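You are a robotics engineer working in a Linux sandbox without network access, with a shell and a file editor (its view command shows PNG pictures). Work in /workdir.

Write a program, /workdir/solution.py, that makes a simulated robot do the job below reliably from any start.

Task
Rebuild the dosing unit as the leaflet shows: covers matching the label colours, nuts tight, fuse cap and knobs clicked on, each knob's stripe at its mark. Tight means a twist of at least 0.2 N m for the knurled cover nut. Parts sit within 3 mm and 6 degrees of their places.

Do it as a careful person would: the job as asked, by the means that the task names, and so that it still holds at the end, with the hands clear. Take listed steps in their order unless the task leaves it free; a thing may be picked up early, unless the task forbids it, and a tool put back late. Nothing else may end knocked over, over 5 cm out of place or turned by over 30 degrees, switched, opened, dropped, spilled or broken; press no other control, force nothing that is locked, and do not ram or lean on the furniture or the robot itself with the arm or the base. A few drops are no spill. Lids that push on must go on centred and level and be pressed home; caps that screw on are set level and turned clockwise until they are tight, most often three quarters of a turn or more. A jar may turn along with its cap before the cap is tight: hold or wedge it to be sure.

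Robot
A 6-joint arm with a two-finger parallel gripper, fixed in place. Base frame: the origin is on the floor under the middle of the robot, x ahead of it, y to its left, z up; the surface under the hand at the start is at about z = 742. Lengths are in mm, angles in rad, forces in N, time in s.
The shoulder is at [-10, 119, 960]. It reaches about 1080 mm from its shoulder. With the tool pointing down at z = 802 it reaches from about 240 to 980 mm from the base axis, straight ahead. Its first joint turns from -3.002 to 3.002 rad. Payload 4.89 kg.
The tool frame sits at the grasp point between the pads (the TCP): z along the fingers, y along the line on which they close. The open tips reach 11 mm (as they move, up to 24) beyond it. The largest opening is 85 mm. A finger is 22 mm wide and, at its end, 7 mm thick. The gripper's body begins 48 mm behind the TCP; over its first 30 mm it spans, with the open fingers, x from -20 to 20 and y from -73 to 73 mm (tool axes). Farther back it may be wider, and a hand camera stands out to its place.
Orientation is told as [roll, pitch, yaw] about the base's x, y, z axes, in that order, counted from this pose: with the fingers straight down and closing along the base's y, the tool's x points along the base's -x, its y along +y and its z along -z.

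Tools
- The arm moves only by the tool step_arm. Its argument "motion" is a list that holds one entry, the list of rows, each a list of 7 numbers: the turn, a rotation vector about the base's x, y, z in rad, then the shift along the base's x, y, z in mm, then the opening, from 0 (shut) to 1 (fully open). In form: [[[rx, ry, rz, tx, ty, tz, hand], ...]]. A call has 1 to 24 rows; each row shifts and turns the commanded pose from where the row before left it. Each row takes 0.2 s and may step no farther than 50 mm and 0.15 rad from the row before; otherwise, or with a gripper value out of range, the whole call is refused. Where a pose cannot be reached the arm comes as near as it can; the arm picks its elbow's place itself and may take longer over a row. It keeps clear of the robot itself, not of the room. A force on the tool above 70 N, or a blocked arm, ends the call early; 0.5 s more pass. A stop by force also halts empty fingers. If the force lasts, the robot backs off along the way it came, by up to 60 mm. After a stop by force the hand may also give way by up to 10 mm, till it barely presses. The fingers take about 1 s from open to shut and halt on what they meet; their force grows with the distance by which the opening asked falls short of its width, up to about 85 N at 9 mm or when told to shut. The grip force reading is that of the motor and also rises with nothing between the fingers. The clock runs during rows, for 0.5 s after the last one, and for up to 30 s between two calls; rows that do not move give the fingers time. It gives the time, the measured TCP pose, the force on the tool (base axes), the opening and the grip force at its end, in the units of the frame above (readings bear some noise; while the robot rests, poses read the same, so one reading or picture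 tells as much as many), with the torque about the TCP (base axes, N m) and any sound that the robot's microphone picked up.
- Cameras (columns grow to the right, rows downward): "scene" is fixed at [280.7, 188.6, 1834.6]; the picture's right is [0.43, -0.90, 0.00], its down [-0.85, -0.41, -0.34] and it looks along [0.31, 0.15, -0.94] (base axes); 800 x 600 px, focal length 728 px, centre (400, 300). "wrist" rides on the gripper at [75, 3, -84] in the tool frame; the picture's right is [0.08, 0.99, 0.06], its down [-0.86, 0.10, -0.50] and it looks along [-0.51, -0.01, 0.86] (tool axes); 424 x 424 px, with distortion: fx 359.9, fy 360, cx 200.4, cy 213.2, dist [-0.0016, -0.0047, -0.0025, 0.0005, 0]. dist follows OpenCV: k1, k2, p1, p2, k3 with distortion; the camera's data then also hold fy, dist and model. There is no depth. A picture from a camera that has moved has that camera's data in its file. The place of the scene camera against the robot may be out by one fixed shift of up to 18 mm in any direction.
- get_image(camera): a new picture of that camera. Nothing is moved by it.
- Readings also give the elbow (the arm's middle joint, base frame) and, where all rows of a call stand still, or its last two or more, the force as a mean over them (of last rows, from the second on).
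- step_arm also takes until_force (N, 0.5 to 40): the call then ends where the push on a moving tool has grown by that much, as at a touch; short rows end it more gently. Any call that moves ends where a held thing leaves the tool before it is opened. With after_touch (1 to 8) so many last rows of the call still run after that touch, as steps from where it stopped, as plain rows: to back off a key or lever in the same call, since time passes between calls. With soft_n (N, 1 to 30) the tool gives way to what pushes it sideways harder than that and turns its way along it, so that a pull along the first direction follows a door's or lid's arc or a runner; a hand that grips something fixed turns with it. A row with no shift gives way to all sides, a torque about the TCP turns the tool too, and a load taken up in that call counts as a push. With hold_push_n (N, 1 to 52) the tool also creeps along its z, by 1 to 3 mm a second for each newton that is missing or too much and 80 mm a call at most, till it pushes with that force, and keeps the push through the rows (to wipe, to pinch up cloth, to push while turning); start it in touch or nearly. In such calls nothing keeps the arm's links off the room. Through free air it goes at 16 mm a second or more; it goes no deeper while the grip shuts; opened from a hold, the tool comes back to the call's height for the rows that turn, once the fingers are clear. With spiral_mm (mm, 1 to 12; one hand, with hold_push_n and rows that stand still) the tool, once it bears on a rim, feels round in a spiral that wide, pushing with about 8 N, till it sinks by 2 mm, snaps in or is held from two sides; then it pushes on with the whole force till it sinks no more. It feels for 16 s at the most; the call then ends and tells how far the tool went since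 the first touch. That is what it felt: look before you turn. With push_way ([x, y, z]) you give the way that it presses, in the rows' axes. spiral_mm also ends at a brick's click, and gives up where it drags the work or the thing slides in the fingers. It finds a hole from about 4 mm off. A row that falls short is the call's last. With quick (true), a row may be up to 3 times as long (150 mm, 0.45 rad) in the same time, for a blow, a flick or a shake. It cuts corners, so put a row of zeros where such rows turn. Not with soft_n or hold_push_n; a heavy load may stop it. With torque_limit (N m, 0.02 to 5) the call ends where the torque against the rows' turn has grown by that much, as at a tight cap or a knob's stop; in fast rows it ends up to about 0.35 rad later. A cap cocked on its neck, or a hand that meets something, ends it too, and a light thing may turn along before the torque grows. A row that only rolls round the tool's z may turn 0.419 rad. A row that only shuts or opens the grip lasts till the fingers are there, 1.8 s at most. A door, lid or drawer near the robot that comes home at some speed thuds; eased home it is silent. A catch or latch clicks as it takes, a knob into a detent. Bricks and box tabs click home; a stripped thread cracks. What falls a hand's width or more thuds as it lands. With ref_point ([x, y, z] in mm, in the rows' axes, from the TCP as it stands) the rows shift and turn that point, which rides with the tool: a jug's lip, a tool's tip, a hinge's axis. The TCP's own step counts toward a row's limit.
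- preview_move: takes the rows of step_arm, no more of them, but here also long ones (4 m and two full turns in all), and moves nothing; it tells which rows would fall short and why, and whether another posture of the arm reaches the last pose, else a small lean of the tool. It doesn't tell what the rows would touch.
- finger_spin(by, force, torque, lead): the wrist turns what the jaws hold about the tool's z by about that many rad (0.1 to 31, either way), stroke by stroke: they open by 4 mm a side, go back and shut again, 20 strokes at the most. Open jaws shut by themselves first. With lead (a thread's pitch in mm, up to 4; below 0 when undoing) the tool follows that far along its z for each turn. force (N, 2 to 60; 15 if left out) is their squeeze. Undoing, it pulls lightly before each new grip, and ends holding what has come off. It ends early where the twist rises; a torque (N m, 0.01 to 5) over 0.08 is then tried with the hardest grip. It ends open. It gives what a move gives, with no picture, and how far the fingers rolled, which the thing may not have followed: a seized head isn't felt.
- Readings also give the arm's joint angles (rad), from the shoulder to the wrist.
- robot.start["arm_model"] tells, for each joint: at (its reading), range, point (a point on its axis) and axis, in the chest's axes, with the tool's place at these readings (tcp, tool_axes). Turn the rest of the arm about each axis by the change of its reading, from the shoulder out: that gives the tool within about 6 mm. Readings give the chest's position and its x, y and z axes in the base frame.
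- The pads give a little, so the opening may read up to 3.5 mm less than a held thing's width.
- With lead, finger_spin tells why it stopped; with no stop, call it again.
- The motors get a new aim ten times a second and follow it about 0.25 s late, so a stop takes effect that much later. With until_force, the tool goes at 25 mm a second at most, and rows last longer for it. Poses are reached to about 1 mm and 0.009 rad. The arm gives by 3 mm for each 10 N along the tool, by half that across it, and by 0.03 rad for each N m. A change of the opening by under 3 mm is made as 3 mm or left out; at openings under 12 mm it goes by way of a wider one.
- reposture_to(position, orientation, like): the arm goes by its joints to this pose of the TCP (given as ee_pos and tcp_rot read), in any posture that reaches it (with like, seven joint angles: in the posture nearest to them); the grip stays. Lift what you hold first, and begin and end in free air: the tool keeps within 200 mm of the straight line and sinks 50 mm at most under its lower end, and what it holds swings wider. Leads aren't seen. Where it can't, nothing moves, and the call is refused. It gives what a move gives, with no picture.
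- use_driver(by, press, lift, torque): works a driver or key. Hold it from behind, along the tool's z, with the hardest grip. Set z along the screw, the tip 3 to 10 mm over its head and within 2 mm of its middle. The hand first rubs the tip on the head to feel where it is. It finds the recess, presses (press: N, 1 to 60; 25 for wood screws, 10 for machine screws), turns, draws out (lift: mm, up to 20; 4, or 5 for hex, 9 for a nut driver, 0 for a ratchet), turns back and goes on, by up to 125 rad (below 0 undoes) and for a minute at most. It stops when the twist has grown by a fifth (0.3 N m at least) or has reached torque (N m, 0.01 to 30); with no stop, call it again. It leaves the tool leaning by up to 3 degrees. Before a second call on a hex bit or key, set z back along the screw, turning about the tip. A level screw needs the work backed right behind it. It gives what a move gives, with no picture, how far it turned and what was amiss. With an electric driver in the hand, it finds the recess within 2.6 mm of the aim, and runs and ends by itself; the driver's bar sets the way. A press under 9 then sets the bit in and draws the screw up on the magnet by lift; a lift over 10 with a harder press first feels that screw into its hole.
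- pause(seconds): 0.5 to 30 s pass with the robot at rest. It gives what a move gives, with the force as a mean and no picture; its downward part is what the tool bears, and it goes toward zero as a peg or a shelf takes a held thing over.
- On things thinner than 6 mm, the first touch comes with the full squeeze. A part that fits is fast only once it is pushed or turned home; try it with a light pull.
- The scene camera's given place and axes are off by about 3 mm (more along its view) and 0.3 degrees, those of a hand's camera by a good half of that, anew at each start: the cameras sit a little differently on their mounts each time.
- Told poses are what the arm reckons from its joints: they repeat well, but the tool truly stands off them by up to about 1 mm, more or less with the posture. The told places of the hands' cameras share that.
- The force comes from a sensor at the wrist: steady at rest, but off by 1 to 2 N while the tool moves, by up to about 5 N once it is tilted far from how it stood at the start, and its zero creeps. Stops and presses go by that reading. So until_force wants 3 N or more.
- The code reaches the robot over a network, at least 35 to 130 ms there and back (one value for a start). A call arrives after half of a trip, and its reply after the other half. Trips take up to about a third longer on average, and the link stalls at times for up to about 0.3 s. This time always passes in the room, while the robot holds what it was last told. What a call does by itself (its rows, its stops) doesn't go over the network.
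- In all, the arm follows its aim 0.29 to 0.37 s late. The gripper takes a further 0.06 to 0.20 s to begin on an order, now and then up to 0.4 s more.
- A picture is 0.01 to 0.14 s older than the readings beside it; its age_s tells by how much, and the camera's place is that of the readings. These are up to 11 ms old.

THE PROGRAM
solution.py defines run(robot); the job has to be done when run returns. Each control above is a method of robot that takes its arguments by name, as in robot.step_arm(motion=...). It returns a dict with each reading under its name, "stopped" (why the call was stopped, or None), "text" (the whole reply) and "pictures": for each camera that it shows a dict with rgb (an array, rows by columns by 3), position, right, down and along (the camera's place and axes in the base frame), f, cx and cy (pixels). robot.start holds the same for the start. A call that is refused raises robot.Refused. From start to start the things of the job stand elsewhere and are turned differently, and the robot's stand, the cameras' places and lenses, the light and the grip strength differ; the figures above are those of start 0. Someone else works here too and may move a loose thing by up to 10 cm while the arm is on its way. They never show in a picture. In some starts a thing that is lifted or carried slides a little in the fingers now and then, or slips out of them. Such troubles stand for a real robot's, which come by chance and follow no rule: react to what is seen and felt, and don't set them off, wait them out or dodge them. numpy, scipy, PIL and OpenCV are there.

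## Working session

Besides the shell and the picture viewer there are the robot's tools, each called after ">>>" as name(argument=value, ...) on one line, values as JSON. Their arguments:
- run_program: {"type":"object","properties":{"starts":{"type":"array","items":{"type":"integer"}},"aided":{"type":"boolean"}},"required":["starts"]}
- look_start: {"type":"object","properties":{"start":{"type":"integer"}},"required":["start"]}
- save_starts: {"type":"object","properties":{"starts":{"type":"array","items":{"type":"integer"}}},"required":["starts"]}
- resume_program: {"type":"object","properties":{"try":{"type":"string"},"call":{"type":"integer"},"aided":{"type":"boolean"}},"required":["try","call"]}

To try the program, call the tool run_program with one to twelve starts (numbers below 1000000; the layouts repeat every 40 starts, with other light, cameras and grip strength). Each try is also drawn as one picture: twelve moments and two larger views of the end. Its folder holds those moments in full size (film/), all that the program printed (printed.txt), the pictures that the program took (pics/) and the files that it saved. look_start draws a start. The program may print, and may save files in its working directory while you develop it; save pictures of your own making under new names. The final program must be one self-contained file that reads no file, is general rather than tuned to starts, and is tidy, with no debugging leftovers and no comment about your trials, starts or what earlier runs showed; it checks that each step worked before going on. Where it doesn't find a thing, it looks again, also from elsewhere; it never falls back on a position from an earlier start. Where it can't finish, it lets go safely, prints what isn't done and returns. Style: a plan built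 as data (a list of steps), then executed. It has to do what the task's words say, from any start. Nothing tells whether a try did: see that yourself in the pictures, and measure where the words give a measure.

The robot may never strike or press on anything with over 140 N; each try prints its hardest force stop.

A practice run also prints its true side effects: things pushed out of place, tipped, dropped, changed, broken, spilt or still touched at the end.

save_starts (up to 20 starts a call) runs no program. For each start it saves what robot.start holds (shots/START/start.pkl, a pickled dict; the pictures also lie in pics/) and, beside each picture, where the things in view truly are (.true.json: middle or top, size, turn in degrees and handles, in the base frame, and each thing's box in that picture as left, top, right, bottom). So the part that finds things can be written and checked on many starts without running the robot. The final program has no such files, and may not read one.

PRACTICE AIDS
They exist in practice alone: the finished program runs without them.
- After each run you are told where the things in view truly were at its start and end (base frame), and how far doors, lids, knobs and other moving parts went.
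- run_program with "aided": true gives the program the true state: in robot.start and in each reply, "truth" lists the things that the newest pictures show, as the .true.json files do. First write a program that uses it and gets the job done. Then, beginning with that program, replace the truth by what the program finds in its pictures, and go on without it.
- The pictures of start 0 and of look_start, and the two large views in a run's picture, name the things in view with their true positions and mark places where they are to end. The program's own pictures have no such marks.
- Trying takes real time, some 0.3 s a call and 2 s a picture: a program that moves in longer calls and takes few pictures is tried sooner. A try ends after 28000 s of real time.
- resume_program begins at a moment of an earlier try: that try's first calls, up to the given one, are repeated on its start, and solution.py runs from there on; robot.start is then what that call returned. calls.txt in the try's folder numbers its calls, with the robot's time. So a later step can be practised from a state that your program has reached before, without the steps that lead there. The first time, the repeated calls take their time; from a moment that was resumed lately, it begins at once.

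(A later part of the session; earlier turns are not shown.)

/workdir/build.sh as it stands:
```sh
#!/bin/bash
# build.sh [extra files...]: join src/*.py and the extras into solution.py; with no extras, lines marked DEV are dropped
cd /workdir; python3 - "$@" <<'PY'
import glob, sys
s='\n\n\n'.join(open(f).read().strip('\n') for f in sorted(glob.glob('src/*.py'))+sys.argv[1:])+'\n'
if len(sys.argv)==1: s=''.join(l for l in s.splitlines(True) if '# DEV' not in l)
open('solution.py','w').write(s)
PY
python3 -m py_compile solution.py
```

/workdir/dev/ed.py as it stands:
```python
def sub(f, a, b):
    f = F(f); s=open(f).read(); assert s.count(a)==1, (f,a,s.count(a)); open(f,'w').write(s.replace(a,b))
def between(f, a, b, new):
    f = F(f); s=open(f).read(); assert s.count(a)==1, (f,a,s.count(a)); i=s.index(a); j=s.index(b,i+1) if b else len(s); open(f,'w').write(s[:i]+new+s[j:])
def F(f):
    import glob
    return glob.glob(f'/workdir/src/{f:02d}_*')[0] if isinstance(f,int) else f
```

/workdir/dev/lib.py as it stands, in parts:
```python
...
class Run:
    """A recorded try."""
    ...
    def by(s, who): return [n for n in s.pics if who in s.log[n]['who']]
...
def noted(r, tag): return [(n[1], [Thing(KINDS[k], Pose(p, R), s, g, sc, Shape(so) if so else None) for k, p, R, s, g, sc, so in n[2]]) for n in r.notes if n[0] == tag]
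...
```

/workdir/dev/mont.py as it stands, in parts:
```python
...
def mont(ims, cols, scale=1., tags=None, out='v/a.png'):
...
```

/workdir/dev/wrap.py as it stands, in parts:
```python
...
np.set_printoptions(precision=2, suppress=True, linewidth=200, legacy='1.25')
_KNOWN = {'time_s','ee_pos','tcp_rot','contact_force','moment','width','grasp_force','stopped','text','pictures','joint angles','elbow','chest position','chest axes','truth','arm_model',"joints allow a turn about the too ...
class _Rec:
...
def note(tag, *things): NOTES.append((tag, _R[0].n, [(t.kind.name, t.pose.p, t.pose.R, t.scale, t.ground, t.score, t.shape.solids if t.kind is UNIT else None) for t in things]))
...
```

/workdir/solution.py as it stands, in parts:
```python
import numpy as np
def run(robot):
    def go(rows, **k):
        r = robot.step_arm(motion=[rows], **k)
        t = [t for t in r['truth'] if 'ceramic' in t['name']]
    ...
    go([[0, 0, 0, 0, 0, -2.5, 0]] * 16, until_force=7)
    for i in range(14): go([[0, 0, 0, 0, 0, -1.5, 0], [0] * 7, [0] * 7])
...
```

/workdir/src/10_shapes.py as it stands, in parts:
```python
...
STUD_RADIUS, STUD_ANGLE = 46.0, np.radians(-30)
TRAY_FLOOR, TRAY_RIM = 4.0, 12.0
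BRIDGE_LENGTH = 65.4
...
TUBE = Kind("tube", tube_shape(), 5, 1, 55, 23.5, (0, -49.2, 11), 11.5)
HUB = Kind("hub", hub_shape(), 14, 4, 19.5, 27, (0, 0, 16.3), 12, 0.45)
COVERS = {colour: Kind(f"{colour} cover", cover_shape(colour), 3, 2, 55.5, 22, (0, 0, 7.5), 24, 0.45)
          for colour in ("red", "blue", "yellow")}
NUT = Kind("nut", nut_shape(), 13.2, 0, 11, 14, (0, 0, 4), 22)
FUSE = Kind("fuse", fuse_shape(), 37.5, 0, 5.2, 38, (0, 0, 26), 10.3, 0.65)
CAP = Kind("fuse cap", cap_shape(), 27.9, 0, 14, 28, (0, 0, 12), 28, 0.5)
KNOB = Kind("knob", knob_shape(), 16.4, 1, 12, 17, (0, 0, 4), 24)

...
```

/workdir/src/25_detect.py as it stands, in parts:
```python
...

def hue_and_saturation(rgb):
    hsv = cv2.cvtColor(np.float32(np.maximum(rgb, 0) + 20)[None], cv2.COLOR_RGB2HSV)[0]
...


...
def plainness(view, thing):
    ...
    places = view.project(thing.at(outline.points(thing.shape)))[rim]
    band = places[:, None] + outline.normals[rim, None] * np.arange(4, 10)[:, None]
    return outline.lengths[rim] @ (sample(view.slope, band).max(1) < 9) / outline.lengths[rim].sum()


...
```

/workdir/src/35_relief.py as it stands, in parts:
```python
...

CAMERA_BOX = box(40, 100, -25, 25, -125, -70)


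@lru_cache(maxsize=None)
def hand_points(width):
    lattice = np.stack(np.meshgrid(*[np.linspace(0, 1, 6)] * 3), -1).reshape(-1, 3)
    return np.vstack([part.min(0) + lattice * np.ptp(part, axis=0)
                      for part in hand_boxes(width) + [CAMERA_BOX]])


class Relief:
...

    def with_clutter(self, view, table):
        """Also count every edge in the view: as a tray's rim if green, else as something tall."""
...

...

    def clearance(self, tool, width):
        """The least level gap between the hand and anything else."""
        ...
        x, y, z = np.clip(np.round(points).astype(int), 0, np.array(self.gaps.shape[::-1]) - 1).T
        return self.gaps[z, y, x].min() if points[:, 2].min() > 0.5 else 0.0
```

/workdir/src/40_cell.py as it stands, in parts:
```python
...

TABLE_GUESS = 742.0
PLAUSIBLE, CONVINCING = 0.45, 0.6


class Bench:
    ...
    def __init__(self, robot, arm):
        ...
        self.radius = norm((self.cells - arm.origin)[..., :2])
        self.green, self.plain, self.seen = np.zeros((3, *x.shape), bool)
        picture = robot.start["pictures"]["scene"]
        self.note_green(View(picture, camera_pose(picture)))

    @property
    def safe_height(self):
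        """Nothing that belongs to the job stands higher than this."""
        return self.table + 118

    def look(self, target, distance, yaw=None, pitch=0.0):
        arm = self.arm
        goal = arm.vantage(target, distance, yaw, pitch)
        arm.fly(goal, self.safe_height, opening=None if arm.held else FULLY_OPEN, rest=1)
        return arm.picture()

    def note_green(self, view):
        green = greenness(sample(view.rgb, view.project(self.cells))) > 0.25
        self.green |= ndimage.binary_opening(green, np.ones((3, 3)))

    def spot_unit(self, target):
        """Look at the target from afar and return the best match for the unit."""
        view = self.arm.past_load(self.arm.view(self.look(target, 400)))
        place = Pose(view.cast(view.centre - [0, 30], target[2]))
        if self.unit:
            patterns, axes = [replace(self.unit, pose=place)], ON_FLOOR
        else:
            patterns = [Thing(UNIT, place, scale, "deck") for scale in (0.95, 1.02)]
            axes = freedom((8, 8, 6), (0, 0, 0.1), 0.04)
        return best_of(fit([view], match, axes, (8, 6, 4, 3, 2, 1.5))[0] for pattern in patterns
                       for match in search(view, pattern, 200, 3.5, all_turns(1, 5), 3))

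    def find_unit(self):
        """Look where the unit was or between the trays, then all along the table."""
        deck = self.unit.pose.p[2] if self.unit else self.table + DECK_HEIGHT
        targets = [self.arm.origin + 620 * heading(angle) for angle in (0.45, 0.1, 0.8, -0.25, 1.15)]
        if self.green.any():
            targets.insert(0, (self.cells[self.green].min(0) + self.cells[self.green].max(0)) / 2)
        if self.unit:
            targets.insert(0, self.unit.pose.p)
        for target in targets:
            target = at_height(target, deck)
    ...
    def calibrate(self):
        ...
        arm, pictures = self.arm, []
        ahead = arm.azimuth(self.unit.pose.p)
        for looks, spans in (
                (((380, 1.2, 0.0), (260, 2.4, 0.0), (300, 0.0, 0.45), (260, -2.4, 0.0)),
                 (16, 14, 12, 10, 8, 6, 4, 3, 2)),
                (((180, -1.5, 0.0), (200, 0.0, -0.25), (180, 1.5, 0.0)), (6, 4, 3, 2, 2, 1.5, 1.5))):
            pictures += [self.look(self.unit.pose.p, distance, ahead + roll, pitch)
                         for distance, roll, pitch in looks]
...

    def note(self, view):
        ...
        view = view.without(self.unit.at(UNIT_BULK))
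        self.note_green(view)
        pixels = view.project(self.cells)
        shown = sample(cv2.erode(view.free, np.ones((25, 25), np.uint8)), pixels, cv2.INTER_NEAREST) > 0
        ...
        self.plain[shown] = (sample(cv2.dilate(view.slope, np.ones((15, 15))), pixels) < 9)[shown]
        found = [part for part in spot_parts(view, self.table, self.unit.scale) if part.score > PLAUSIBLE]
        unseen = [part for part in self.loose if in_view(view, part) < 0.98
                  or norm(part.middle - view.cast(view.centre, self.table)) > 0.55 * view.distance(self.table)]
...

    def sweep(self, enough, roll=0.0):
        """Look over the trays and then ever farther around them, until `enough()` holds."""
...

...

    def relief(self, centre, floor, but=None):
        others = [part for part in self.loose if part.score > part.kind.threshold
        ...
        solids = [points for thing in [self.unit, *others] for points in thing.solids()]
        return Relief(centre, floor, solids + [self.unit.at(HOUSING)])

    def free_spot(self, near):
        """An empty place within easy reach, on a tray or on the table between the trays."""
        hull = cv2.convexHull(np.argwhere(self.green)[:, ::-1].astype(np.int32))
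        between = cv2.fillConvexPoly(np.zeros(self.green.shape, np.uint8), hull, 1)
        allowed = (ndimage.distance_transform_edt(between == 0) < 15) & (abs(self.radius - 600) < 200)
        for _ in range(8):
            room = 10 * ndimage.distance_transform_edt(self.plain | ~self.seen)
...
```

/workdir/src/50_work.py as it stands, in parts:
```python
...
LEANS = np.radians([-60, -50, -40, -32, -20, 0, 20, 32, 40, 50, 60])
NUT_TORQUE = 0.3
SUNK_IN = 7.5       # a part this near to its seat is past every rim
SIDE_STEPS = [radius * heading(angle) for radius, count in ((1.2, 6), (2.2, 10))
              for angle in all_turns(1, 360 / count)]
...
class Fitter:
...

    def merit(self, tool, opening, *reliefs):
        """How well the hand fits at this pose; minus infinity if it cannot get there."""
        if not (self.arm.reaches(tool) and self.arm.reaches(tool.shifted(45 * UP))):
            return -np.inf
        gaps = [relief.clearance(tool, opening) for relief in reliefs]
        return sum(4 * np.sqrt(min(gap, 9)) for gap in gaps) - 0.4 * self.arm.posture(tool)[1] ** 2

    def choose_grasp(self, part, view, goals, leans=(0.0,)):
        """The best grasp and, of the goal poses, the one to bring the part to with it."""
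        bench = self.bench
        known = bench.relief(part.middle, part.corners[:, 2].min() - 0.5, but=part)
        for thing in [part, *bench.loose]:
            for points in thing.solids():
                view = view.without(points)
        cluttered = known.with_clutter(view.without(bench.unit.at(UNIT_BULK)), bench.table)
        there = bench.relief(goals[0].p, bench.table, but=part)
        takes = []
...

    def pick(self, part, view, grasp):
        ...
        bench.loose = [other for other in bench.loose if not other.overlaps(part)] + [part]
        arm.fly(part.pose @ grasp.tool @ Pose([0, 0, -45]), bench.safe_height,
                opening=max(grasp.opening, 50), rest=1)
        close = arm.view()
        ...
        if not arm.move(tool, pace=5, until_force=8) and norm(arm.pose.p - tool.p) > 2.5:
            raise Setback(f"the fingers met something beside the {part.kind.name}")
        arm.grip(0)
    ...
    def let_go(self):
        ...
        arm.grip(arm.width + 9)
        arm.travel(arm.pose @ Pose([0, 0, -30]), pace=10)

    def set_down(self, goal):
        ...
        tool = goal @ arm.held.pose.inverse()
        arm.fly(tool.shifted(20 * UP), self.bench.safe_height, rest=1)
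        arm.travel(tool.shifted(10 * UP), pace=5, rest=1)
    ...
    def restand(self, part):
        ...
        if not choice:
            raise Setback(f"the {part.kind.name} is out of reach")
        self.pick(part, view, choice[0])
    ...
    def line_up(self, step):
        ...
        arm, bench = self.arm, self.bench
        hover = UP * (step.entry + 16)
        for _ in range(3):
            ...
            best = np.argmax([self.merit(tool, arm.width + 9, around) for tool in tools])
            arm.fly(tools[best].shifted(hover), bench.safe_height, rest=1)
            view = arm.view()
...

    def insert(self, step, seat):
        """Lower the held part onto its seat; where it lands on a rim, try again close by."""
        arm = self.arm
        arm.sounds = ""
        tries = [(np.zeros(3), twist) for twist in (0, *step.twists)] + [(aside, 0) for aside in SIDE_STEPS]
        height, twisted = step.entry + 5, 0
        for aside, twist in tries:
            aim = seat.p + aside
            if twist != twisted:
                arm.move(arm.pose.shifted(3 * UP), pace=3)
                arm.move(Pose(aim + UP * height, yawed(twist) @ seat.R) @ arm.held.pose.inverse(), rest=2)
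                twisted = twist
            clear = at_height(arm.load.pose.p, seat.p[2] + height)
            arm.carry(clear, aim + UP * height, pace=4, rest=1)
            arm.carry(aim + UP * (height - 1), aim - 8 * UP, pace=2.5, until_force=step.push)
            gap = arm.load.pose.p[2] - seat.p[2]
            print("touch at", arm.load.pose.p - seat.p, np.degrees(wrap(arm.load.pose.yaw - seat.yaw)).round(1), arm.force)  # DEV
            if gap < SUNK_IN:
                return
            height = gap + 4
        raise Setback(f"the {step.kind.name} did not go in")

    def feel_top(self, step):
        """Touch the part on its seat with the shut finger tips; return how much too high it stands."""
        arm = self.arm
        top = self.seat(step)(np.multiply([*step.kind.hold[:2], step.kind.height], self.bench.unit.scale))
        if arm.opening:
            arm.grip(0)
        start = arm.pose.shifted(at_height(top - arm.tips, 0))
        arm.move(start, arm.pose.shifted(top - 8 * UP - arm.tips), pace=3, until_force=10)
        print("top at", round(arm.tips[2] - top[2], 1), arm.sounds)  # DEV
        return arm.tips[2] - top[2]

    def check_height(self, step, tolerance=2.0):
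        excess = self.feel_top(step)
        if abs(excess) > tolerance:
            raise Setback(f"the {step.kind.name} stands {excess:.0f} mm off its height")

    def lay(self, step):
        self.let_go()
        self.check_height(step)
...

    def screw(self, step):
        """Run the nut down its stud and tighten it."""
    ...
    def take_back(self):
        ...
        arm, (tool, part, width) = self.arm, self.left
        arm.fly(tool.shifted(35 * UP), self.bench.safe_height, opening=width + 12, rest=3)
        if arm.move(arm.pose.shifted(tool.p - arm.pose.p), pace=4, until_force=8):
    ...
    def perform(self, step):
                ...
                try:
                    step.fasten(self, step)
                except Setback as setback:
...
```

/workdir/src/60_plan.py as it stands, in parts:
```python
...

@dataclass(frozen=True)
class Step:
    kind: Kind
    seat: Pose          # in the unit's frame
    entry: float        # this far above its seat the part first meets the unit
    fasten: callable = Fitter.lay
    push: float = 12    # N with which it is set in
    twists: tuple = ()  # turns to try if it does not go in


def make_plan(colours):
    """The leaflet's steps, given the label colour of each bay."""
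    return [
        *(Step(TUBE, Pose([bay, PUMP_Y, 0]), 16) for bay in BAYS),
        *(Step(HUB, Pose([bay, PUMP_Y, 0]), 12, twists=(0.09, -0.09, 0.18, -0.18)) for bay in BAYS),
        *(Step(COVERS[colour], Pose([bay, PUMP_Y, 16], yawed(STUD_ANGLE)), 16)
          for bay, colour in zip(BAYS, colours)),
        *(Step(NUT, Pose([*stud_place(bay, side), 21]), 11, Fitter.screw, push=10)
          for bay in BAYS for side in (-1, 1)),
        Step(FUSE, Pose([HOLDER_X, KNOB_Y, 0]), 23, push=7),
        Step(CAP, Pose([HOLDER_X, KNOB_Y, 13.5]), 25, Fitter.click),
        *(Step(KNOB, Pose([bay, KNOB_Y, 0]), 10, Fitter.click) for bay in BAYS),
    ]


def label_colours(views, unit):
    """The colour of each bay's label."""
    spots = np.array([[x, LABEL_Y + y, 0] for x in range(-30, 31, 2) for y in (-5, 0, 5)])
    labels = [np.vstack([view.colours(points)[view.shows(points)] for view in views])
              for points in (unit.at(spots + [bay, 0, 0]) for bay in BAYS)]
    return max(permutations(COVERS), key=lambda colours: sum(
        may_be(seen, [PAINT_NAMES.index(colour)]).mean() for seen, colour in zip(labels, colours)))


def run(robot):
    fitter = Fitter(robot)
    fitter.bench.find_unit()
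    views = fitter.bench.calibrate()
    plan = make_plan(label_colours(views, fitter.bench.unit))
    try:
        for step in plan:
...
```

```bash
cd /workdir && cat > src/30_arm.py <<'E'
# ----------------------------------------------------------------------------------- arm

FULLY_OPEN = 85.0
CAMERA_BOX = box(40, 100, -25, 25, -125, -70)


class Setback(Exception):
    """An attempt at a step did not work out."""


def tool_pose(position, yaw, lean=(0, 0, 0)):
    return Pose(position, turn(lean) @ yawed(yaw) @ FINGERS_DOWN)


def yaw_and_lean(tool):
    axis = np.cross(-UP, tool.R[:, 2])
    lean = unit_vector(axis) * np.arctan2(norm(axis), -tool.R[2, 2])
    return bearing(-(turn(-lean) @ tool.R)[:, 0]), lean


class Arm:
    """Absolute moves on top of step_arm, the arm's reach, and the hand camera."""

    def __init__(self, robot):
        self.robot, self.reading = robot, robot.start
        self.opening, self.sounds = min(self.width, FULLY_OPEN), ""
        self.told_mount = self.pose.inverse() @ camera_pose(robot.start["pictures"]["wrist"])
        self.mount = self.told_mount
        self.held = None        # the part between the fingers, posed in the tool frame
        model = robot.start["arm_model"]
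        joints, axes = np.array(model["point"]), np.array(model["axis"])
        self.origin = joints[0] + robot.start["chest position"]
        self.length = sum(norm(np.cross(joints[i + 1] - joints[i], axes[1])) for i in (2, 3))
        self.side_offset = (joints[5] - joints[0]) @ axes[1]
        self.wrist_link = abs((joints[6] - joints[5]) @ axes[5])
        self.hand_length = (model["tcp"] - joints[5]) @ axes[6]
        self.roll_limit = model["range"][6][1] - 0.06

    @property
    def pose(self):
        axes = Rotation.from_euler("xyz", self.reading["tcp_rot"]).as_matrix()
        return Pose(self.reading["ee_pos"], axes @ FINGERS_DOWN)

    @property
    def width(self):
        return self.reading["width"]

    @property
    def tips(self):
        return self.pose([0, 0, tip_reach(self.width)])

    @property
    def force(self):
        return np.array(self.reading.get("mean force", self.reading["contact_force"]))

    @property
    def load(self):
        """The held part, posed in the room."""
        return replace(self.held, pose=self.pose @ self.held.pose)

    def azimuth(self, point):
        """The first joint's angle that brings the wrist over this point."""
        offset = (point - self.origin)[:2]
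        return bearing(offset) - np.arcsin(min(self.side_offset / norm(offset), 1.0))

    def wrist(self, tool):
        """The middle of the last wrist joint, and the directions of the two links before it."""
        middle = tool([0, 0, -self.hand_length])
        across = heading(self.azimuth(middle) + np.pi / 2)
        return middle, unit_vector(np.cross(tool.R[:, 2], across)), across

    def posture(self, tool):
        """How much farther out and in (mm) the arm could go, and the last joint's angle."""
        middle, link, across = self.wrist(tool)
        offset = middle - self.origin
        stretch = norm(offset - self.side_offset * across - self.wrist_link * link)
        # On the left, the elbow meets the robot's stand sooner.
        nearest = np.interp(bearing(offset), (0.5, 0.9), (290, 420))
        roll = np.arctan2(link @ tool.R[:, 1], -link @ tool.R[:, 0])
        return self.length - stretch, norm(offset[:2]) - nearest, roll

    def reaches(self, tool):
        outward, inward, roll = self.posture(tool)
        return min(outward, inward) > 5 and abs(roll) < self.roll_limit

    def within_reach(self, tool):
        """The pose, shifted towards the robot or away from it as far as needed."""
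        for _ in range(30):
            outward, inward, _ = self.posture(tool)
            if min(outward, inward) > 4:
                break
            shift = min(outward - 5, 0) - min(inward - 5, 0)
            tool = tool.shifted(shift * heading(bearing(tool.p - self.origin)))
        return tool

    def bulk(self, tool):
        """Points on the gripper's body, the camera and the underside of the wrist."""
        middle, link, across = self.wrist(tool)
        joints = middle - np.cumsum([0 * UP, self.wrist_link * link, self.side_offset * across], 0)
        return np.vstack([tool(np.vstack([CAMERA_BOX, *hand_boxes(0)[-2:]])),
                          *(joint + disc(40, -48, corners=8) for joint in joints)])

    def between(self, start, goal, pace):
        """One pose for each row from start to goal, never rolling past the last joint's stop."""
        ends = []
        for tool in (start, goal):
            yaw, lean = yaw_and_lean(tool)
            unwound = self.azimuth(self.wrist(tool)[0]) - self.posture(tool)[2]
            ends.append(np.r_[tool.p, unwound + wrap(yaw - unwound), lean])
        change = ends[1] - ends[0]
        count = int(max(norm(change[:3]) / pace, (abs(change[3]) + norm(change[4:])) / 0.14)) + 1
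        return [tool_pose(row[:3], row[3], row[4:]) for row in np.linspace(*ends, count + 1)[1:]]

    def record(self, reading):
        self.reading = reading
        self.sounds += str(reading.get("heard", ""))

    def move(self, *goals, pace=47.0, opening=None, rest=0, **options):
        """Go through the poses at `pace` mm a row. Returns False if the move was cut short."""
        if opening is not None:
            self.opening = float(np.clip(opening, 0, FULLY_OPEN))
        path = [self.pose]
        for goal in goals:
            path += self.between(path[-1], goal, pace)
        path += [path[-1]] * rest
        for first in range(0, len(path) - 1, 24):
            leg = path[first:first + 25]
            rows = [np.r_[turn_vector(b.R @ a.R.T), b.p - a.p, self.opening / FULLY_OPEN]
                    .round(6).tolist() for a, b in zip(leg, leg[1:])]
            self.record(self.robot.step_arm(motion=[rows], **options))
            if self.reading["stopped"] or "out of reach" in self.reading["text"]:
                return False
        return True

    def shift(self, *offsets, **options):
        """A move without any turn, which is the most exact kind."""
        return self.move(*map(self.pose.shifted, offsets), **options)

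    def ease_off(self):
        """Take back a downward push, so that the hand does not lunge when it opens."""
        for _ in range(4):
            if self.force[2] > 4:
                self.shift(UP * 0.36 * self.force[2], pace=5, rest=2)

    def travel(self, *goals, **options):
        """A move through free air."""
        if not self.move(*goals, **options):
            raise Setback(f"the arm was stopped ({self.reading['stopped'] or 'out of reach'})")

    def grip(self, opening):
        self.move(opening=opening, rest=1)

    def picture(self):
        picture = self.robot.get_image(camera="wrist")["pictures"]["wrist"]
        return dict(picture, width=self.width)

    def view(self, picture=None):
        picture = picture or self.picture()
        tool = camera_pose(picture) @ self.told_mount.inverse()
        return View(picture, tool @ self.mount, tool, picture["width"])

    def past_load(self, view):
        """The view with the held part masked out."""
        for points in self.load.solids() if self.held else ():
            view = view.without(points)
        return view
E
cat > dev/t.py <<'E'
from ed import *
sub(35,'''CAMERA_BOX = box(40, 100, -25, 25, -125, -70)


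''','')
between(35,'    def with_clutter','    def clearance','''    def with_clutter(self, view, table, known):
        """Add the trays' rims, and every edge in the view that no known solid accounts for."""
        ticks = np.arange(len(self.heights))
        grid = self.corner + np.dstack([*np.meshgrid(ticks, ticks), 0 * self.heights])
        foot, pixels = (view.project(grid + UP * (table + z - self.corner[2])) for z in (0, TRAY_RIM))
        shown, green = True, True
        for places in (foot, pixels):
            shown &= sample(view.free, places, cv2.INTER_NEAREST) > 0
            green &= greenness(sample(view.rgb, places)) > 0.2
        trays = np.zeros(shown.shape, np.uint8)
        for patch in large_patches(green & shown):
            fill_hull(trays, patch, 1)
        rims = (trays > 0) & (ndimage.distance_transform_edt((trays > 0) | ~shown) < 7)
        for points in known:
            view = view.without(points)
        edges = sample(view.slope * cv2.erode(view.free, np.ones((9, 9), np.uint8)), pixels) > 9
        tops = table + np.where(ndimage.maximum_filter(trays, 15), TRAY_RIM, 60) - self.corner[2]
        relief = Relief(self.corner + self.REACH, self.corner[2], [])
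        relief.heights = np.maximum(self.heights, (edges | rims) * tops)
        return relief

    @cached_property
    def gaps(self):
        """For each height, the level distance to what reaches up to it; below zero within."""
        levels = (np.uint8(self.heights <= z) for z in range(int(self.heights.max()) + 2))
        return np.array([np.minimum(cv2.distanceTransform(free, cv2.DIST_L2, 3), 50)
                         - np.minimum(cv2.distanceTransform(1 - free, cv2.DIST_L2, 3), 50)
                         for free in levels])

''')
sub(35,'> 0.5 else 0.0','> 0.5 else -np.inf')
sub(10,'TRAY_FLOOR, TRAY_RIM = 4.0, 12.0','TRAY_FLOOR, TRAY_RIM = 4.0, 14.0')
sub(25,'''def hue_and_saturation''','''def large_patches(mask):
    """The (column, row) places of each patch of the mask that is not far smaller than the largest."""
    labels, _ = ndimage.label(mask)
    sizes = np.bincount(labels[mask], minlength=1)
    return [np.argwhere(labels == index)[:, ::-1] for index in np.flatnonzero(sizes > sizes.max() / 5)]


def hue_and_saturation''')
sub(25,'(sample(view.slope, band).max(1) < 9)','(sample(view.slope, band).max(1) < 12)')
sub(25,'np.arange(4, 10)[:, None]','np.arange(5, 11)[:, None]')
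between(40,'        self.green, self.plain, self.seen =','    def spot_unit','''        self.green, self.plain, self.seen = np.zeros((3, *x.shape), bool)
        self.bumps = []         # solids where the fingers have met something unseen
        picture = robot.start["pictures"]["scene"]
        self.note_trays(View(picture, camera_pose(picture)))

    def cell_of(self, points):
        """Rows and columns of the map, as fractions."""
        return ((points - self.cells[0, 0])[..., 1::-1] / 10).T

    def note_trays(self, view):
        """Update the work area, which spans the trays and the robot, and the distances from it."""
        green = greenness(sample(view.rgb, view.project(self.cells))) > 0.25
        green &= norm(self.cells - view.camera.p) < 1.6 * (view.camera.p[2] - self.table)
        self.green |= ndimage.binary_opening(green, np.ones((3, 3)))
        area = np.zeros(self.green.shape, np.uint8)
        fill_hull(area, np.vstack([*large_patches(self.green), self.cell_of(self.arm.origin)[::-1]]), 1)
        self.outside = 10 * ndimage.distance_transform_edt(area == 0)

    def beyond(self, points):
        """How far outside the work area the points lie."""
        places = self.cell_of(np.atleast_2d(points))
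        return ndimage.map_coordinates(self.outside, places, order=1, mode="nearest")

    def headroom(self, points, least=CRUISING_HEIGHT):
        """How far the points could sink. Outside the work area, tall things may stand."""
        return (points[:, 2] - self.table - np.clip(1.6 * self.beyond(points), least, 250)).min()

    def arm_headroom(self, tool):
        """The same for the arm at a grasp, where it only has to clear the unit and the parts."""
        points = self.arm.bulk(tool)
        over_unit = (abs(self.unit.pose.inverse()(points))[:, :2] < (190, 130)).all(1)
        return self.headroom(points, np.where(over_unit, 100, 30))

    def cruising(self, tool):
        """The nearest pose within reach at which the hand and its load clear everything."""
        arm = self.arm
        carried = np.vstack(hand_boxes(20) + ([arm.held.corners] if arm.held else []))
        for _ in range(2):
            lift = -self.headroom(np.vstack([tool(carried), arm.bulk(tool)]))
            tool = arm.within_reach(tool.shifted(UP * max(lift, 0)))
        return tool

    def fly(self, goal, opening=None):
        """Travel to the goal by way of a safe height."""
        arm = self.arm
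        first, last = self.cruising(arm.pose), self.cruising(goal)
        if opening is not None and first.p[2] > arm.pose.p[2] + 30:
            arm.travel(first)
        arm.travel(first, *map(self.cruising, arm.between(first, last, 44)), goal, opening=opening)

    def look(self, target, distance, roll=0.0, pitch=0.0):
        """Take a picture with the target a little above its middle, leaning if need be."""
        arm, outward = self.arm, bearing(target - self.arm.origin)
        choices = []
        for extra in np.arange(-10, 11, 2) * 0.05:
            tool = tool_pose((0, 0, 0), outward + roll, (pitch + extra) * heading(outward + np.pi / 2))
            tool = tool.shifted(target - (tool @ arm.mount)([0, -0.08 * distance, distance]))
            safe = self.cruising(tool)
            choices.append((norm(safe.p - tool.p) + 120 * abs(extra), safe))
        self.fly(min(choices, key=lambda choice: choice[0])[1], None if arm.held else FULLY_OPEN)
        return arm.picture()

''')
sub(40,'TABLE_GUESS = 742.0\n','TABLE_GUESS = 742.0\nCRUISING_HEIGHT = 118.0     # above the table; nothing that belongs to the job stands higher\n')
sub(40,'        ahead = arm.azimuth(self.unit.pose.p)\n','')
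sub(40,'distance, ahead + roll, pitch)','distance, roll, pitch)')
sub(40,'((380, 1.2, 0.0), (260, 2.4, 0.0), (300, 0.0, 0.45), (260, -2.4, 0.0))','((380, 1.0, 0.0), (260, 2.15, 0.0), (300, -0.2, 0.45), (260, -2.6, 0.0))')
sub(40,'((180, -1.5, 0.0), (200, 0.0, -0.25), (180, 1.5, 0.0))','((180, -1.7, 0.0), (200, -0.2, -0.25), (180, 1.3, 0.0))')
sub(40,'        self.note_green(view)\n','        self.note_trays(view)\n')
sub(40,'''if part.score > PLAUSIBLE]
''','''
                 if part.score > PLAUSIBLE and self.may_lie_at(part)]
''')
between(40,'    def sweep(self','    def relief(self','''    def may_lie_at(self, part):
        """Outside the work area, only a match with bare table around it counts."""
        ring = abs(norm((self.cells - part.middle)[..., :2]) - part.kind.radius - 50) < 12
        return self.beyond(part.middle)[0] < 25 or self.plain[ring].mean() > 0.55

    def sweep(self, near):
        """Look over the trays, the work area and then beyond it, yielding after each picture."""
        unit = (abs(self.unit.pose.inverse()(self.cells))[..., :2] < (150, 90)).all(-1)
        table = ~unit & (self.radius > 190) & (self.radius < 1150)
        for area, roll, afresh in ((self.green, 0.0, False), (self.outside < 40, 0.0, False),
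                                   (self.outside < 110, 1.0, True), (self.outside < 300, 0.0, False),
                                   (self.outside < 110, -1.3, True)):
            self.seen &= not afresh
            while True:
                wanted = area & table & ~self.seen
                gain = ndimage.gaussian_filter(wanted.astype(float), 9) * wanted
                yield roll, gain.max() < 0.04
                if gain.max() < 0.04:
                    break
                best = np.unravel_index(np.argmax(gain / (300 + norm(self.cells - near))), gain.shape)
                self.seen |= norm(self.cells - self.cells[best]) < 60
                self.note(self.arm.view(self.look(self.cells[best], 330, roll)))

    def locate(self, kind):
        """Return a part of this kind and the close view that has just confirmed it.

        Clear matches are looked into at once, doubtful ones at the end of a sweep.
        """
        tried = []
        for roll, swept in self.sweep(self.arm.pose.p):
            for _ in range(5):
                guess = max((part for part in self.loose if part.kind is kind
                             and (swept or part.score > kind.threshold)
                             and sum(part.overlaps(other) for other in tried) < 2),
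                            key=self.promise, default=None)
                if not guess:
                    break
                tried.append(guess)
                self.loose.remove(guess)
                view = self.arm.view(self.look(guess.middle, 235, roll))
                matches = [part for part in self.note(view) if part.kind is kind
                           and part.score > kind.threshold and part.overlaps(guess)]
                print("locate", kind.name, round(guess.score, 2), guess.pose.p, [(round(m.score, 2), m.pose.p) for m in matches])  # DEV
                if matches:
                    return best_of(matches), view
                if guess.score > kind.threshold:
                    self.note(self.arm.view(self.look(guess.middle, 350, roll + 0.6)))
            if swept:
                tried.clear()
        raise Setback(f"no {kind.name} was found")

    def promise(self, part):
        """Of the clearly seen parts in the work area, the nearest comes first."""
        return (min(part.score - part.kind.threshold, 0.2) - self.beyond(part.middle)[0] / 500
                - norm(part.pose.p - self.arm.origin) / 3000)

''')
sub(40,'solids + [self.unit.at(HOUSING)])','solids + self.bumps + [self.unit.at(HOUSING)])')
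between(40,'        hull = cv2.convexHull(np.argwhere(self.green)','        for _ in range(8):','''        inside = 10 * ndimage.distance_transform_edt(self.outside == 0)
        allowed = (inside > 40) & (abs(self.radius - 620) < 180)
''')
s=open(F(50)).read()
s=s.replace(', self.bench.safe_height, rest=1)',')').replace(', bench.safe_height, rest=1)',')').replace('arm.fly(','self.bench.fly(')
open(F(50),'w').write(s)
between(50,'    def merit(self, tool','        there = bench.relief','''    def merit(self, tool, opening, *reliefs):
        """How well the hand fits at this pose; minus infinity if it cannot get there."""
        if not (self.arm.reaches(tool) and self.arm.reaches(tool.shifted(45 * UP))):
            return -np.inf
        gaps = np.array([relief.clearance(tool, opening) for relief in reliefs])
        return (4 * np.sum(np.sqrt(np.clip(gaps, 0, 9)) + np.minimum(gaps, 0))
                + min(self.bench.arm_headroom(tool), 0) - 0.4 * self.arm.posture(tool)[2] ** 2)

    def choose_grasp(self, part, view, goals, leans=(0.0,)):
        """The best grasp and, of the goal poses, the one to bring the part to with it."""
        bench = self.bench
        known = bench.relief(part.middle, part.corners[:, 2].min() - 0.5, but=part)
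        solids = [points for thing in [part, *bench.loose] for points in thing.solids()]
        cluttered = known.with_clutter(view.without(bench.unit.at(UNIT_BULK)), bench.table, solids)
''')
sub(50,''', bench.safe_height,
                opening=max(grasp.opening, 50), rest=1)''',', max(grasp.opening, 50))')
sub(50,'''            raise Setback(f"the fingers met''','''            bench.bumps += [arm.pose(box(-9, 9, y - 3, y + 3, 18, 24))
                            for y in (-arm.width / 2 - 4, arm.width / 2 + 4)]
            raise Setback(f"the fingers met''')
sub(50,'self.bench.safe_height, opening=width + 12, rest=3)','width + 12)')
sub(50,'Pose([0, 0, -30]), pace=10)','Pose([0, 0, -38]), pace=10)')
sub(50,"SUNK_IN = 7.5       # a part this near to its seat is past every rim\n","")
between(50,'    def insert(self','    def screw(self','''    def insert(self, step, seat):
        """Lower the held part onto its seat; where it lands on a rim, try again close by."""
        arm, joint, scale = self.arm, step.joint, self.bench.unit.scale
        arm.sounds = ""
        tries = [(0 * UP, twist) for twist in (0, *joint.twists)] + [(aside, 0) for aside in SIDE_STEPS]
        gap, twisted = joint.rim * scale + 1, 0
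        for aside, twist in tries:
            aim = Pose(seat.p + aside + UP * (gap + 4), yawed(twist) @ seat.R)
            rise = UP * (aim.p - arm.load.pose.p)
            if twist != twisted:
                arm.travel(arm.pose.shifted(rise), aim @ arm.held.pose.inverse(), pace=3, rest=2)
                rise, twisted = 0 * UP, twist
            arm.shift(rise, aim.p - arm.load.pose.p, pace=4, rest=1)
            self.check_load()
            trim = aim.p - UP - arm.load.pose.p
            for force in joint.pushes:
                arm.shift(trim, trim - UP * (gap + 4 + 0.6 * force), pace=2.5, until_force=force)
                self.check_load()
                gap, trim = arm.load.pose.p[2] - seat.p[2], -UP
                print("touch at", arm.load.pose.p - seat.p, np.degrees(wrap(arm.load.pose.yaw - seat.yaw)).round(1), arm.force)  # DEV
                if gap < joint.inside * scale:
                    return
                if gap > joint.rim * scale - 0.6:
                    break
        raise Setback(f"the {step.kind.name} did not go in")

    def check_load(self):
        if self.arm.width < 4:
            raise Setback(f"the {self.arm.held.kind.name} slipped out of the fingers")

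    def excess(self, step):
        """How far the finger tips are from the top of the seated part."""
        top = np.multiply([*step.kind.hold[:2], step.kind.height], self.bench.unit.scale)
        return self.arm.tips - self.seat(step)(top)

    def feel_top(self, step):
        """Touch the part on its seat with the shut finger tips; return how much too high it stands."""
        arm = self.arm
        if arm.opening:
            arm.grip(0)
        else:
            arm.ease_off()
            arm.shift(4 * UP, pace=4)
        offset = self.excess(step)
        arm.shift(-at_height(offset, 0), -offset - 9 * UP, pace=3, until_force=10)
        print("top at", round(self.excess(step)[2], 1), arm.sounds)  # DEV
        return self.excess(step)[2]

    def check_height(self, step):
        excess = self.feel_top(step)
        if abs(excess) > HEIGHT_TOLERANCE:
            raise Setback(f"the {step.kind.name} stands {excess:.0f} mm off its height")

    def press(self, forces, done):
        """Press on with each of the forces in turn, until `done()` holds."""
        arm = self.arm
        for force in forces:
            if done():
                break
            if force <= 52:
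                arm.move(rest=8, hold_push_n=force)
            else:
                arm.shift(-UP * np.clip(0.4 * (force - arm.force[2]), 0, 5), pace=1.5, rest=3)
            print("pressed", force, arm.force, arm.tips, arm.sounds)  # DEV

    def lay(self, step):
        """Let go of the part, and press it home if it stands proud."""
        self.let_go()
        if abs(self.feel_top(step)) > HEIGHT_TOLERANCE / 2:
            self.press(step.joint.presses, lambda: self.excess(step)[2] < 0.3)
            self.check_height(step)

    def click(self, step):
        """Let go of the part and press it until it is heard to snap on."""
        arm = self.arm
        self.let_go()
        if not -HEIGHT_TOLERANCE < self.feel_top(step) < step.joint.inside:
            raise Setback(f"the {step.kind.name} does not sit on its seat")
        self.press(step.joint.presses, lambda: "snap" in arm.sounds)
        if "snap" not in arm.sounds:
            raise Setback(f"the {step.kind.name} did not click on")
        self.check_height(step)

''')
sub(50,'NUT_TORQUE = 0.3\n','NUT_TORQUE = 0.3\nHEIGHT_TOLERANCE = 2.2\n')
between(60,'@dataclass(frozen=True)','def label_colours','''@dataclass(frozen=True)
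class Joint:
    """How a part goes onto its seat."""
    rim: float              # this far above its seat, a part that is set off centre comes to a stop
    inside: float           # from this far above its seat on, it is guided and can be let go
    fasten: callable = Fitter.lay
    pushes: tuple = (12,)   # forces with which it is set in while held
    presses: tuple = (25,)  # and with which it is then pressed home
    twists: tuple = ()      # turns to try if it does not go in


PUSH_FIT = (25, 40, 52, 52, 58, 62)
IN_TRACK = Joint(16, 6.5)
ON_SHAFT = Joint(12, 7.5, twists=(0.09, -0.09, 0.18, -0.18))
OVER_STUDS = Joint(16, 9)
THREAD = Joint(11, 7.8, Fitter.screw, pushes=(10,))
IN_HOLDER = Joint(23, 20.3, pushes=(8, 20), presses=PUSH_FIT)
CAP_CATCH = Joint(25, 6, Fitter.click, presses=PUSH_FIT)
KNOB_CATCH = Joint(10, 6, Fitter.click, presses=PUSH_FIT)


@dataclass(frozen=True)
class Step:
    kind: Kind
    seat: Pose          # in the unit's frame
    joint: Joint


def make_plan(colours):
    """The leaflet's steps, given the label colour of each bay."""
    return [
        *(Step(TUBE, Pose([bay, PUMP_Y, 0]), IN_TRACK) for bay in BAYS),
        *(Step(HUB, Pose([bay, PUMP_Y, 0]), ON_SHAFT) for bay in BAYS),
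        *(Step(COVERS[colour], Pose([bay, PUMP_Y, 16], yawed(STUD_ANGLE)), OVER_STUDS)
          for bay, colour in zip(BAYS, colours)),
        *(Step(NUT, Pose([*stud_place(bay, side), 21]), THREAD) for bay in BAYS for side in (-1, 1)),
        Step(FUSE, Pose([HOLDER_X, KNOB_Y, 0]), IN_HOLDER),
        Step(CAP, Pose([HOLDER_X, KNOB_Y, 13.5]), CAP_CATCH),
        *(Step(KNOB, Pose([bay, KNOB_Y, 0]), KNOB_CATCH) for bay in BAYS),
    ]


''')
sub(50,'step.entry + 16','step.joint.rim + 16')
sub(50,'step.fasten(self, step)','step.joint.fasten(self, step)')
sub(10,'4, 19.5, 27, (0, 0, 16.3)','4, 19.5, 26.5, (0, 0, 16.3)'); sub(10,'55.5, 22, (0','55.5, 21.5, (0'); sub(10,'0, 11, 14, (0','0, 11, 13.5, (0'); sub(10,'5.2, 38, (0','5.2, 37.5, (0'); sub(10,'0, 14, 28, (0','0, 14, 28.8, (0'); sub(10,'1, 12, 17, (0','1, 12, 16.7, (0')
E
cd dev && python3 t.py && cd .. && ./build.sh dev/wrap.py && cat >> dev/lib.py <<'E'
def fitter_of(r):
    f=Fitter(r); f.arm.mount=r.arm.mount; b=f.bench; b.unit=r.unit; b.table=b.cells[...,2]=r.table; return f
E
cat > dev/t.py <<'E'
from lib import *
import time
L=[]
for d,kind,leans in (('014_start1002',TUBE,LEANS),('014_start1004',NUT,(0.,))):
    r=Run('runs/'+d); f=fitter_of(r); b=f.bench; v=r.view(r.by('locate')[-1]); t=noted(r,'pregrasp')[-1][1][0]
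    part=[p for p in b.note(v) if p.kind is kind and p.overlaps(t)][0]; t0=time.time()
    goals=[Pose([430,450,r.table],yawed(a)) for a in all_turns(1,20)]
    g,goal=f.choose_grasp(part,v,goals,leans); print(g.width,g.cost,f.arm.posture(part.pose@g.tool),b.arm_headroom(part.pose@g.tool),time.time()-t0)
    known=b.relief(part.middle,part.corners[:,2].min()-.5,but=part); c=known.with_clutter(v,b.table,[p for t in [part,*b.loose] for p in t.solids()])
    im=np.dstack([np.clip(c.heights*8,0,255)]*3).astype(np.uint8); P=(part.pose@g.tool)(hand_points(round(g.opening)))-c.corner
    for p in P[P[:,2]<20]: im[int(p[1]),int(p[0])]=(255,0,0)
    for p in part.corners-c.corner: im[int(p[1]),int(p[0])]=(0,255,0)
    L.append(im)
t0=time.time(); [b.cruising(f.arm.pose) for _ in range(30)]; print('cruise',time.time()-t0)
mont(L,2,1.5)
A=[]
for d in glob.glob('shots/*/start.pkl'):
    class R: start=pickle.load(open(d,'rb'))
    b=Fitter(R).bench; A.append((int((b.outside==0).sum()),len(large_patches(b.green)),d.split('/')[1]))
A.sort(); print(A[:5],A[-5:])
E
python3 dev/t.py
```

```text
grasp 30.1 lean -0.8726646259971648 gaps [50.0, 16.5, 50.0]
10.771730446412809 1.5 (7.048452206262596, 592.296366281745, 2.139183333637625) 4.850614623639785 1.0883536338806152
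grasp -213.9 lean 0.0 gaps [28.7, -1.0, -50.0]
23.129922999013626 0 (504.66868279179624, 137.50348287934986, 1.0565305007550416) 52.38468714760029 1.1249902248382568
cruise 0.0353391170501709
[(1256, 1, '32'), (1394, 1, '27'), (1424, 2, '30'), (1549, 1, '80'), (1567, 1, '120')] [(5631, 3, '15'), (5631, 3, '26'), (5673, 3, '14'), (5779, 2, '12'), (5822, 2, '36')]
```

View /workdir/v/a.png

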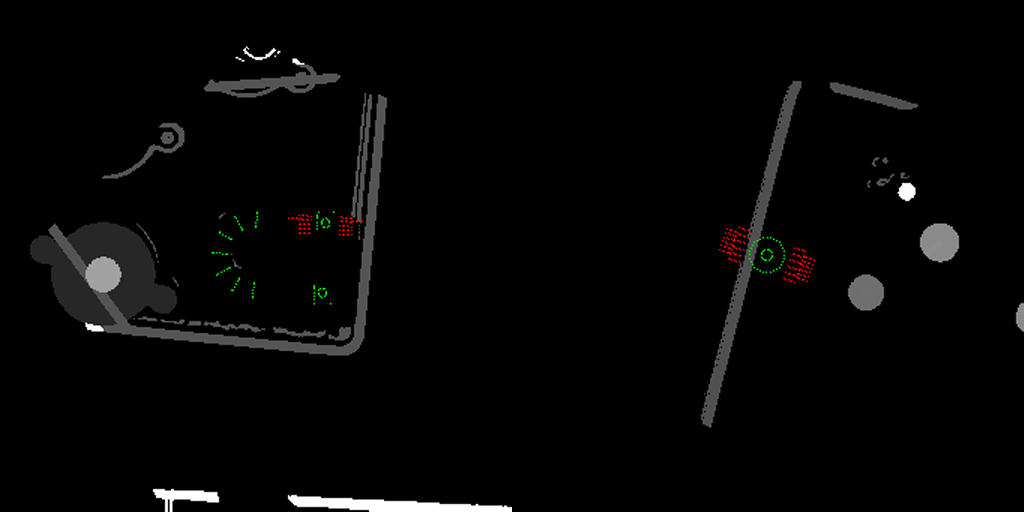

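```bash
cd /workdir && cat > dev/t.py <<'E'
from ed import *
sub(35,'''def hand_points(width):
''','''def hand_points(width):
    """Points that fill the hand and the room that its fingers sweep as they close."""
''')
sub(35,'hand_boxes(width) + [CAMERA_BOX]])','hand_boxes(width) + hand_boxes(width - 9)[:6:5] + [CAMERA_BOX]])')
sub(40,'''        return arm.picture()
''','''        picture = arm.picture()
        self.note_trays(arm.view(picture))
        return picture
''')
sub(40,'''UNIT_BULK))
        self.note_trays(view)
''','''UNIT_BULK))
''')
sub(40,'''        area = np.zeros(self.green.shape, np.uint8)
        fill_hull(area, np.vstack([*large_patches(self.green), self.cell_of(self.arm.origin)[::-1]]), 1)
''','''        area = np.zeros(self.green.shape, np.uint8)
        fixed = np.vstack([self.arm.origin, *(self.unit.at(HOUSING) if self.unit else ())])
        fill_hull(area, np.vstack([*large_patches(self.green), self.cell_of(fixed)[::-1].T]), 1)
''')
sub(40,'which spans the trays and the robot, and the distances from it.','which spans the trays, the unit and the robot.')
E
cd dev; python3 t.py; cd ..; cat > dev/t.py <<'E'
from lib import *
A=[]
for d in glob.glob('shots/*/start.pkl'):
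    class R: start=pickle.load(open(d,'rb'))
    b=Fitter(R).bench; p=R.start['pictures']['scene']; v=View(p,camera_pose(p)); im=np.clip(sample(v.rgb,v.project(b.cells)),0,255).astype(np.uint8); im[(b.outside>0)&(b.outside<15)]=(255,0,255)
    A.append((int((b.outside==0).sum()),d.split('/')[1],im[60:220].transpose(1,0,2)[::-1,::-1]))
A.sort(key=lambda a:a[0]); print([a[:2] for a in A[:14]]); mont([a[2] for a in A[:12]],4,2,[a[1] for a in A[:12]])
E
python3 dev/t.py
```

```text
[(1256, '32'), (1394, '27'), (1424, '30'), (1549, '80'), (1567, '120'), (2209, '8'), (4026, '9'), (4402, '13'), (4447, '10'), (4552, '72'), (4570, '24'), (4579, '34'), (4614, '21'), (4759, '11')]
```

View /workdir/v/a.png

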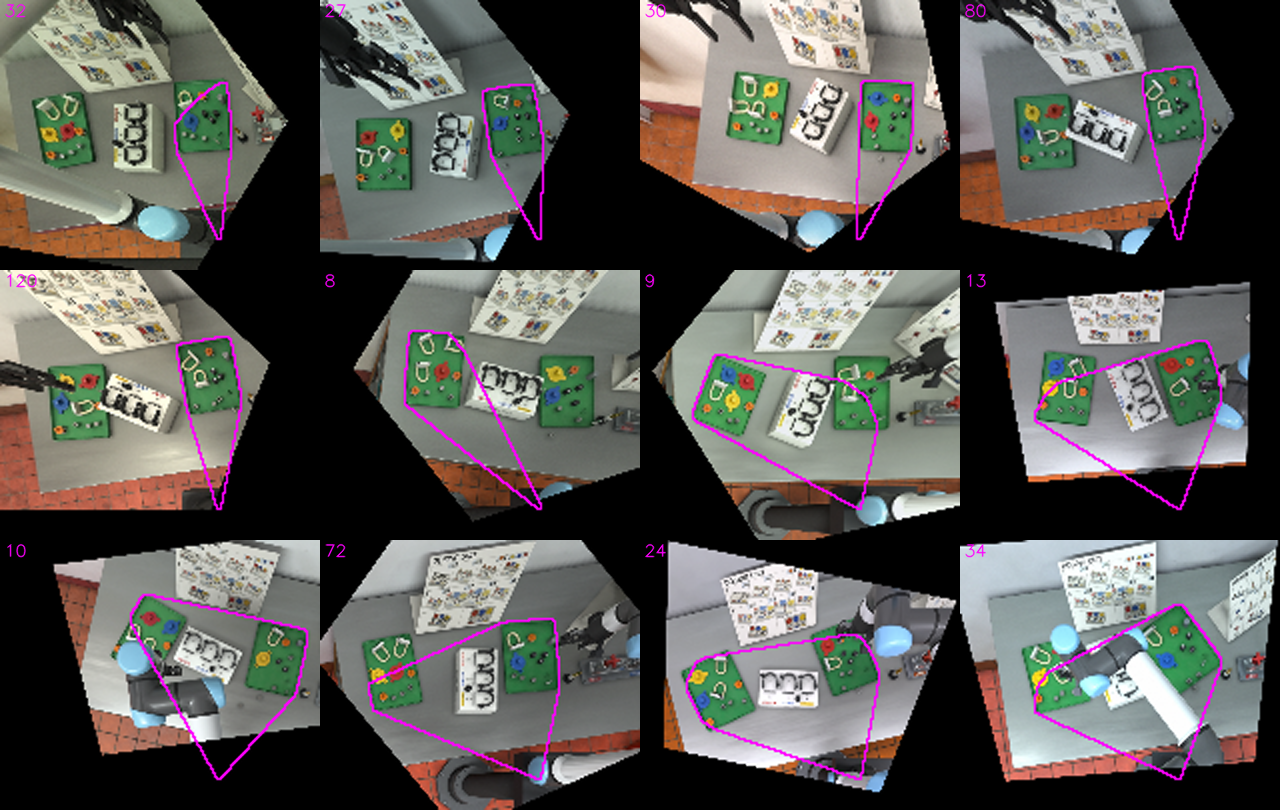

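```bash
cd /workdir && cat > dev/t2.py <<'E'
from ed import *
sub(40,'''        green &= norm(self.cells - view.camera.p) < 1.6 * (view.camera.p[2] - self.table)
        self.green |= ndimage.binary_opening(green, np.ones((3, 3)))
''','''        green &= norm(self.cells - view.camera.p) < reach
        self.green = ndimage.binary_closing(
            self.green | ndimage.binary_opening(green, np.ones((3, 3))), np.ones((13, 13)))
''')
sub(40,'def note_trays(self, view):','def note_trays(self, view, reach=np.inf):')
sub(40,'self.note_trays(arm.view(picture))','self.note_trays(arm.view(picture), 1.5 * distance)')
E
cd dev; python3 t2.py; cd ..; python3 dev/t.py; ./build.sh dev/wrap.py
```

```text
[(4816, '24'), (4836, '33'), (4871, '10'), (5015, '64'), (5048, '11'), (5060, '30'), (5064, '21'), (5065, '70'), (5098, '104'), (5133, '4'), (5134, '9'), (5170, '13'), (5175, '18'), (5187, '35')]
```

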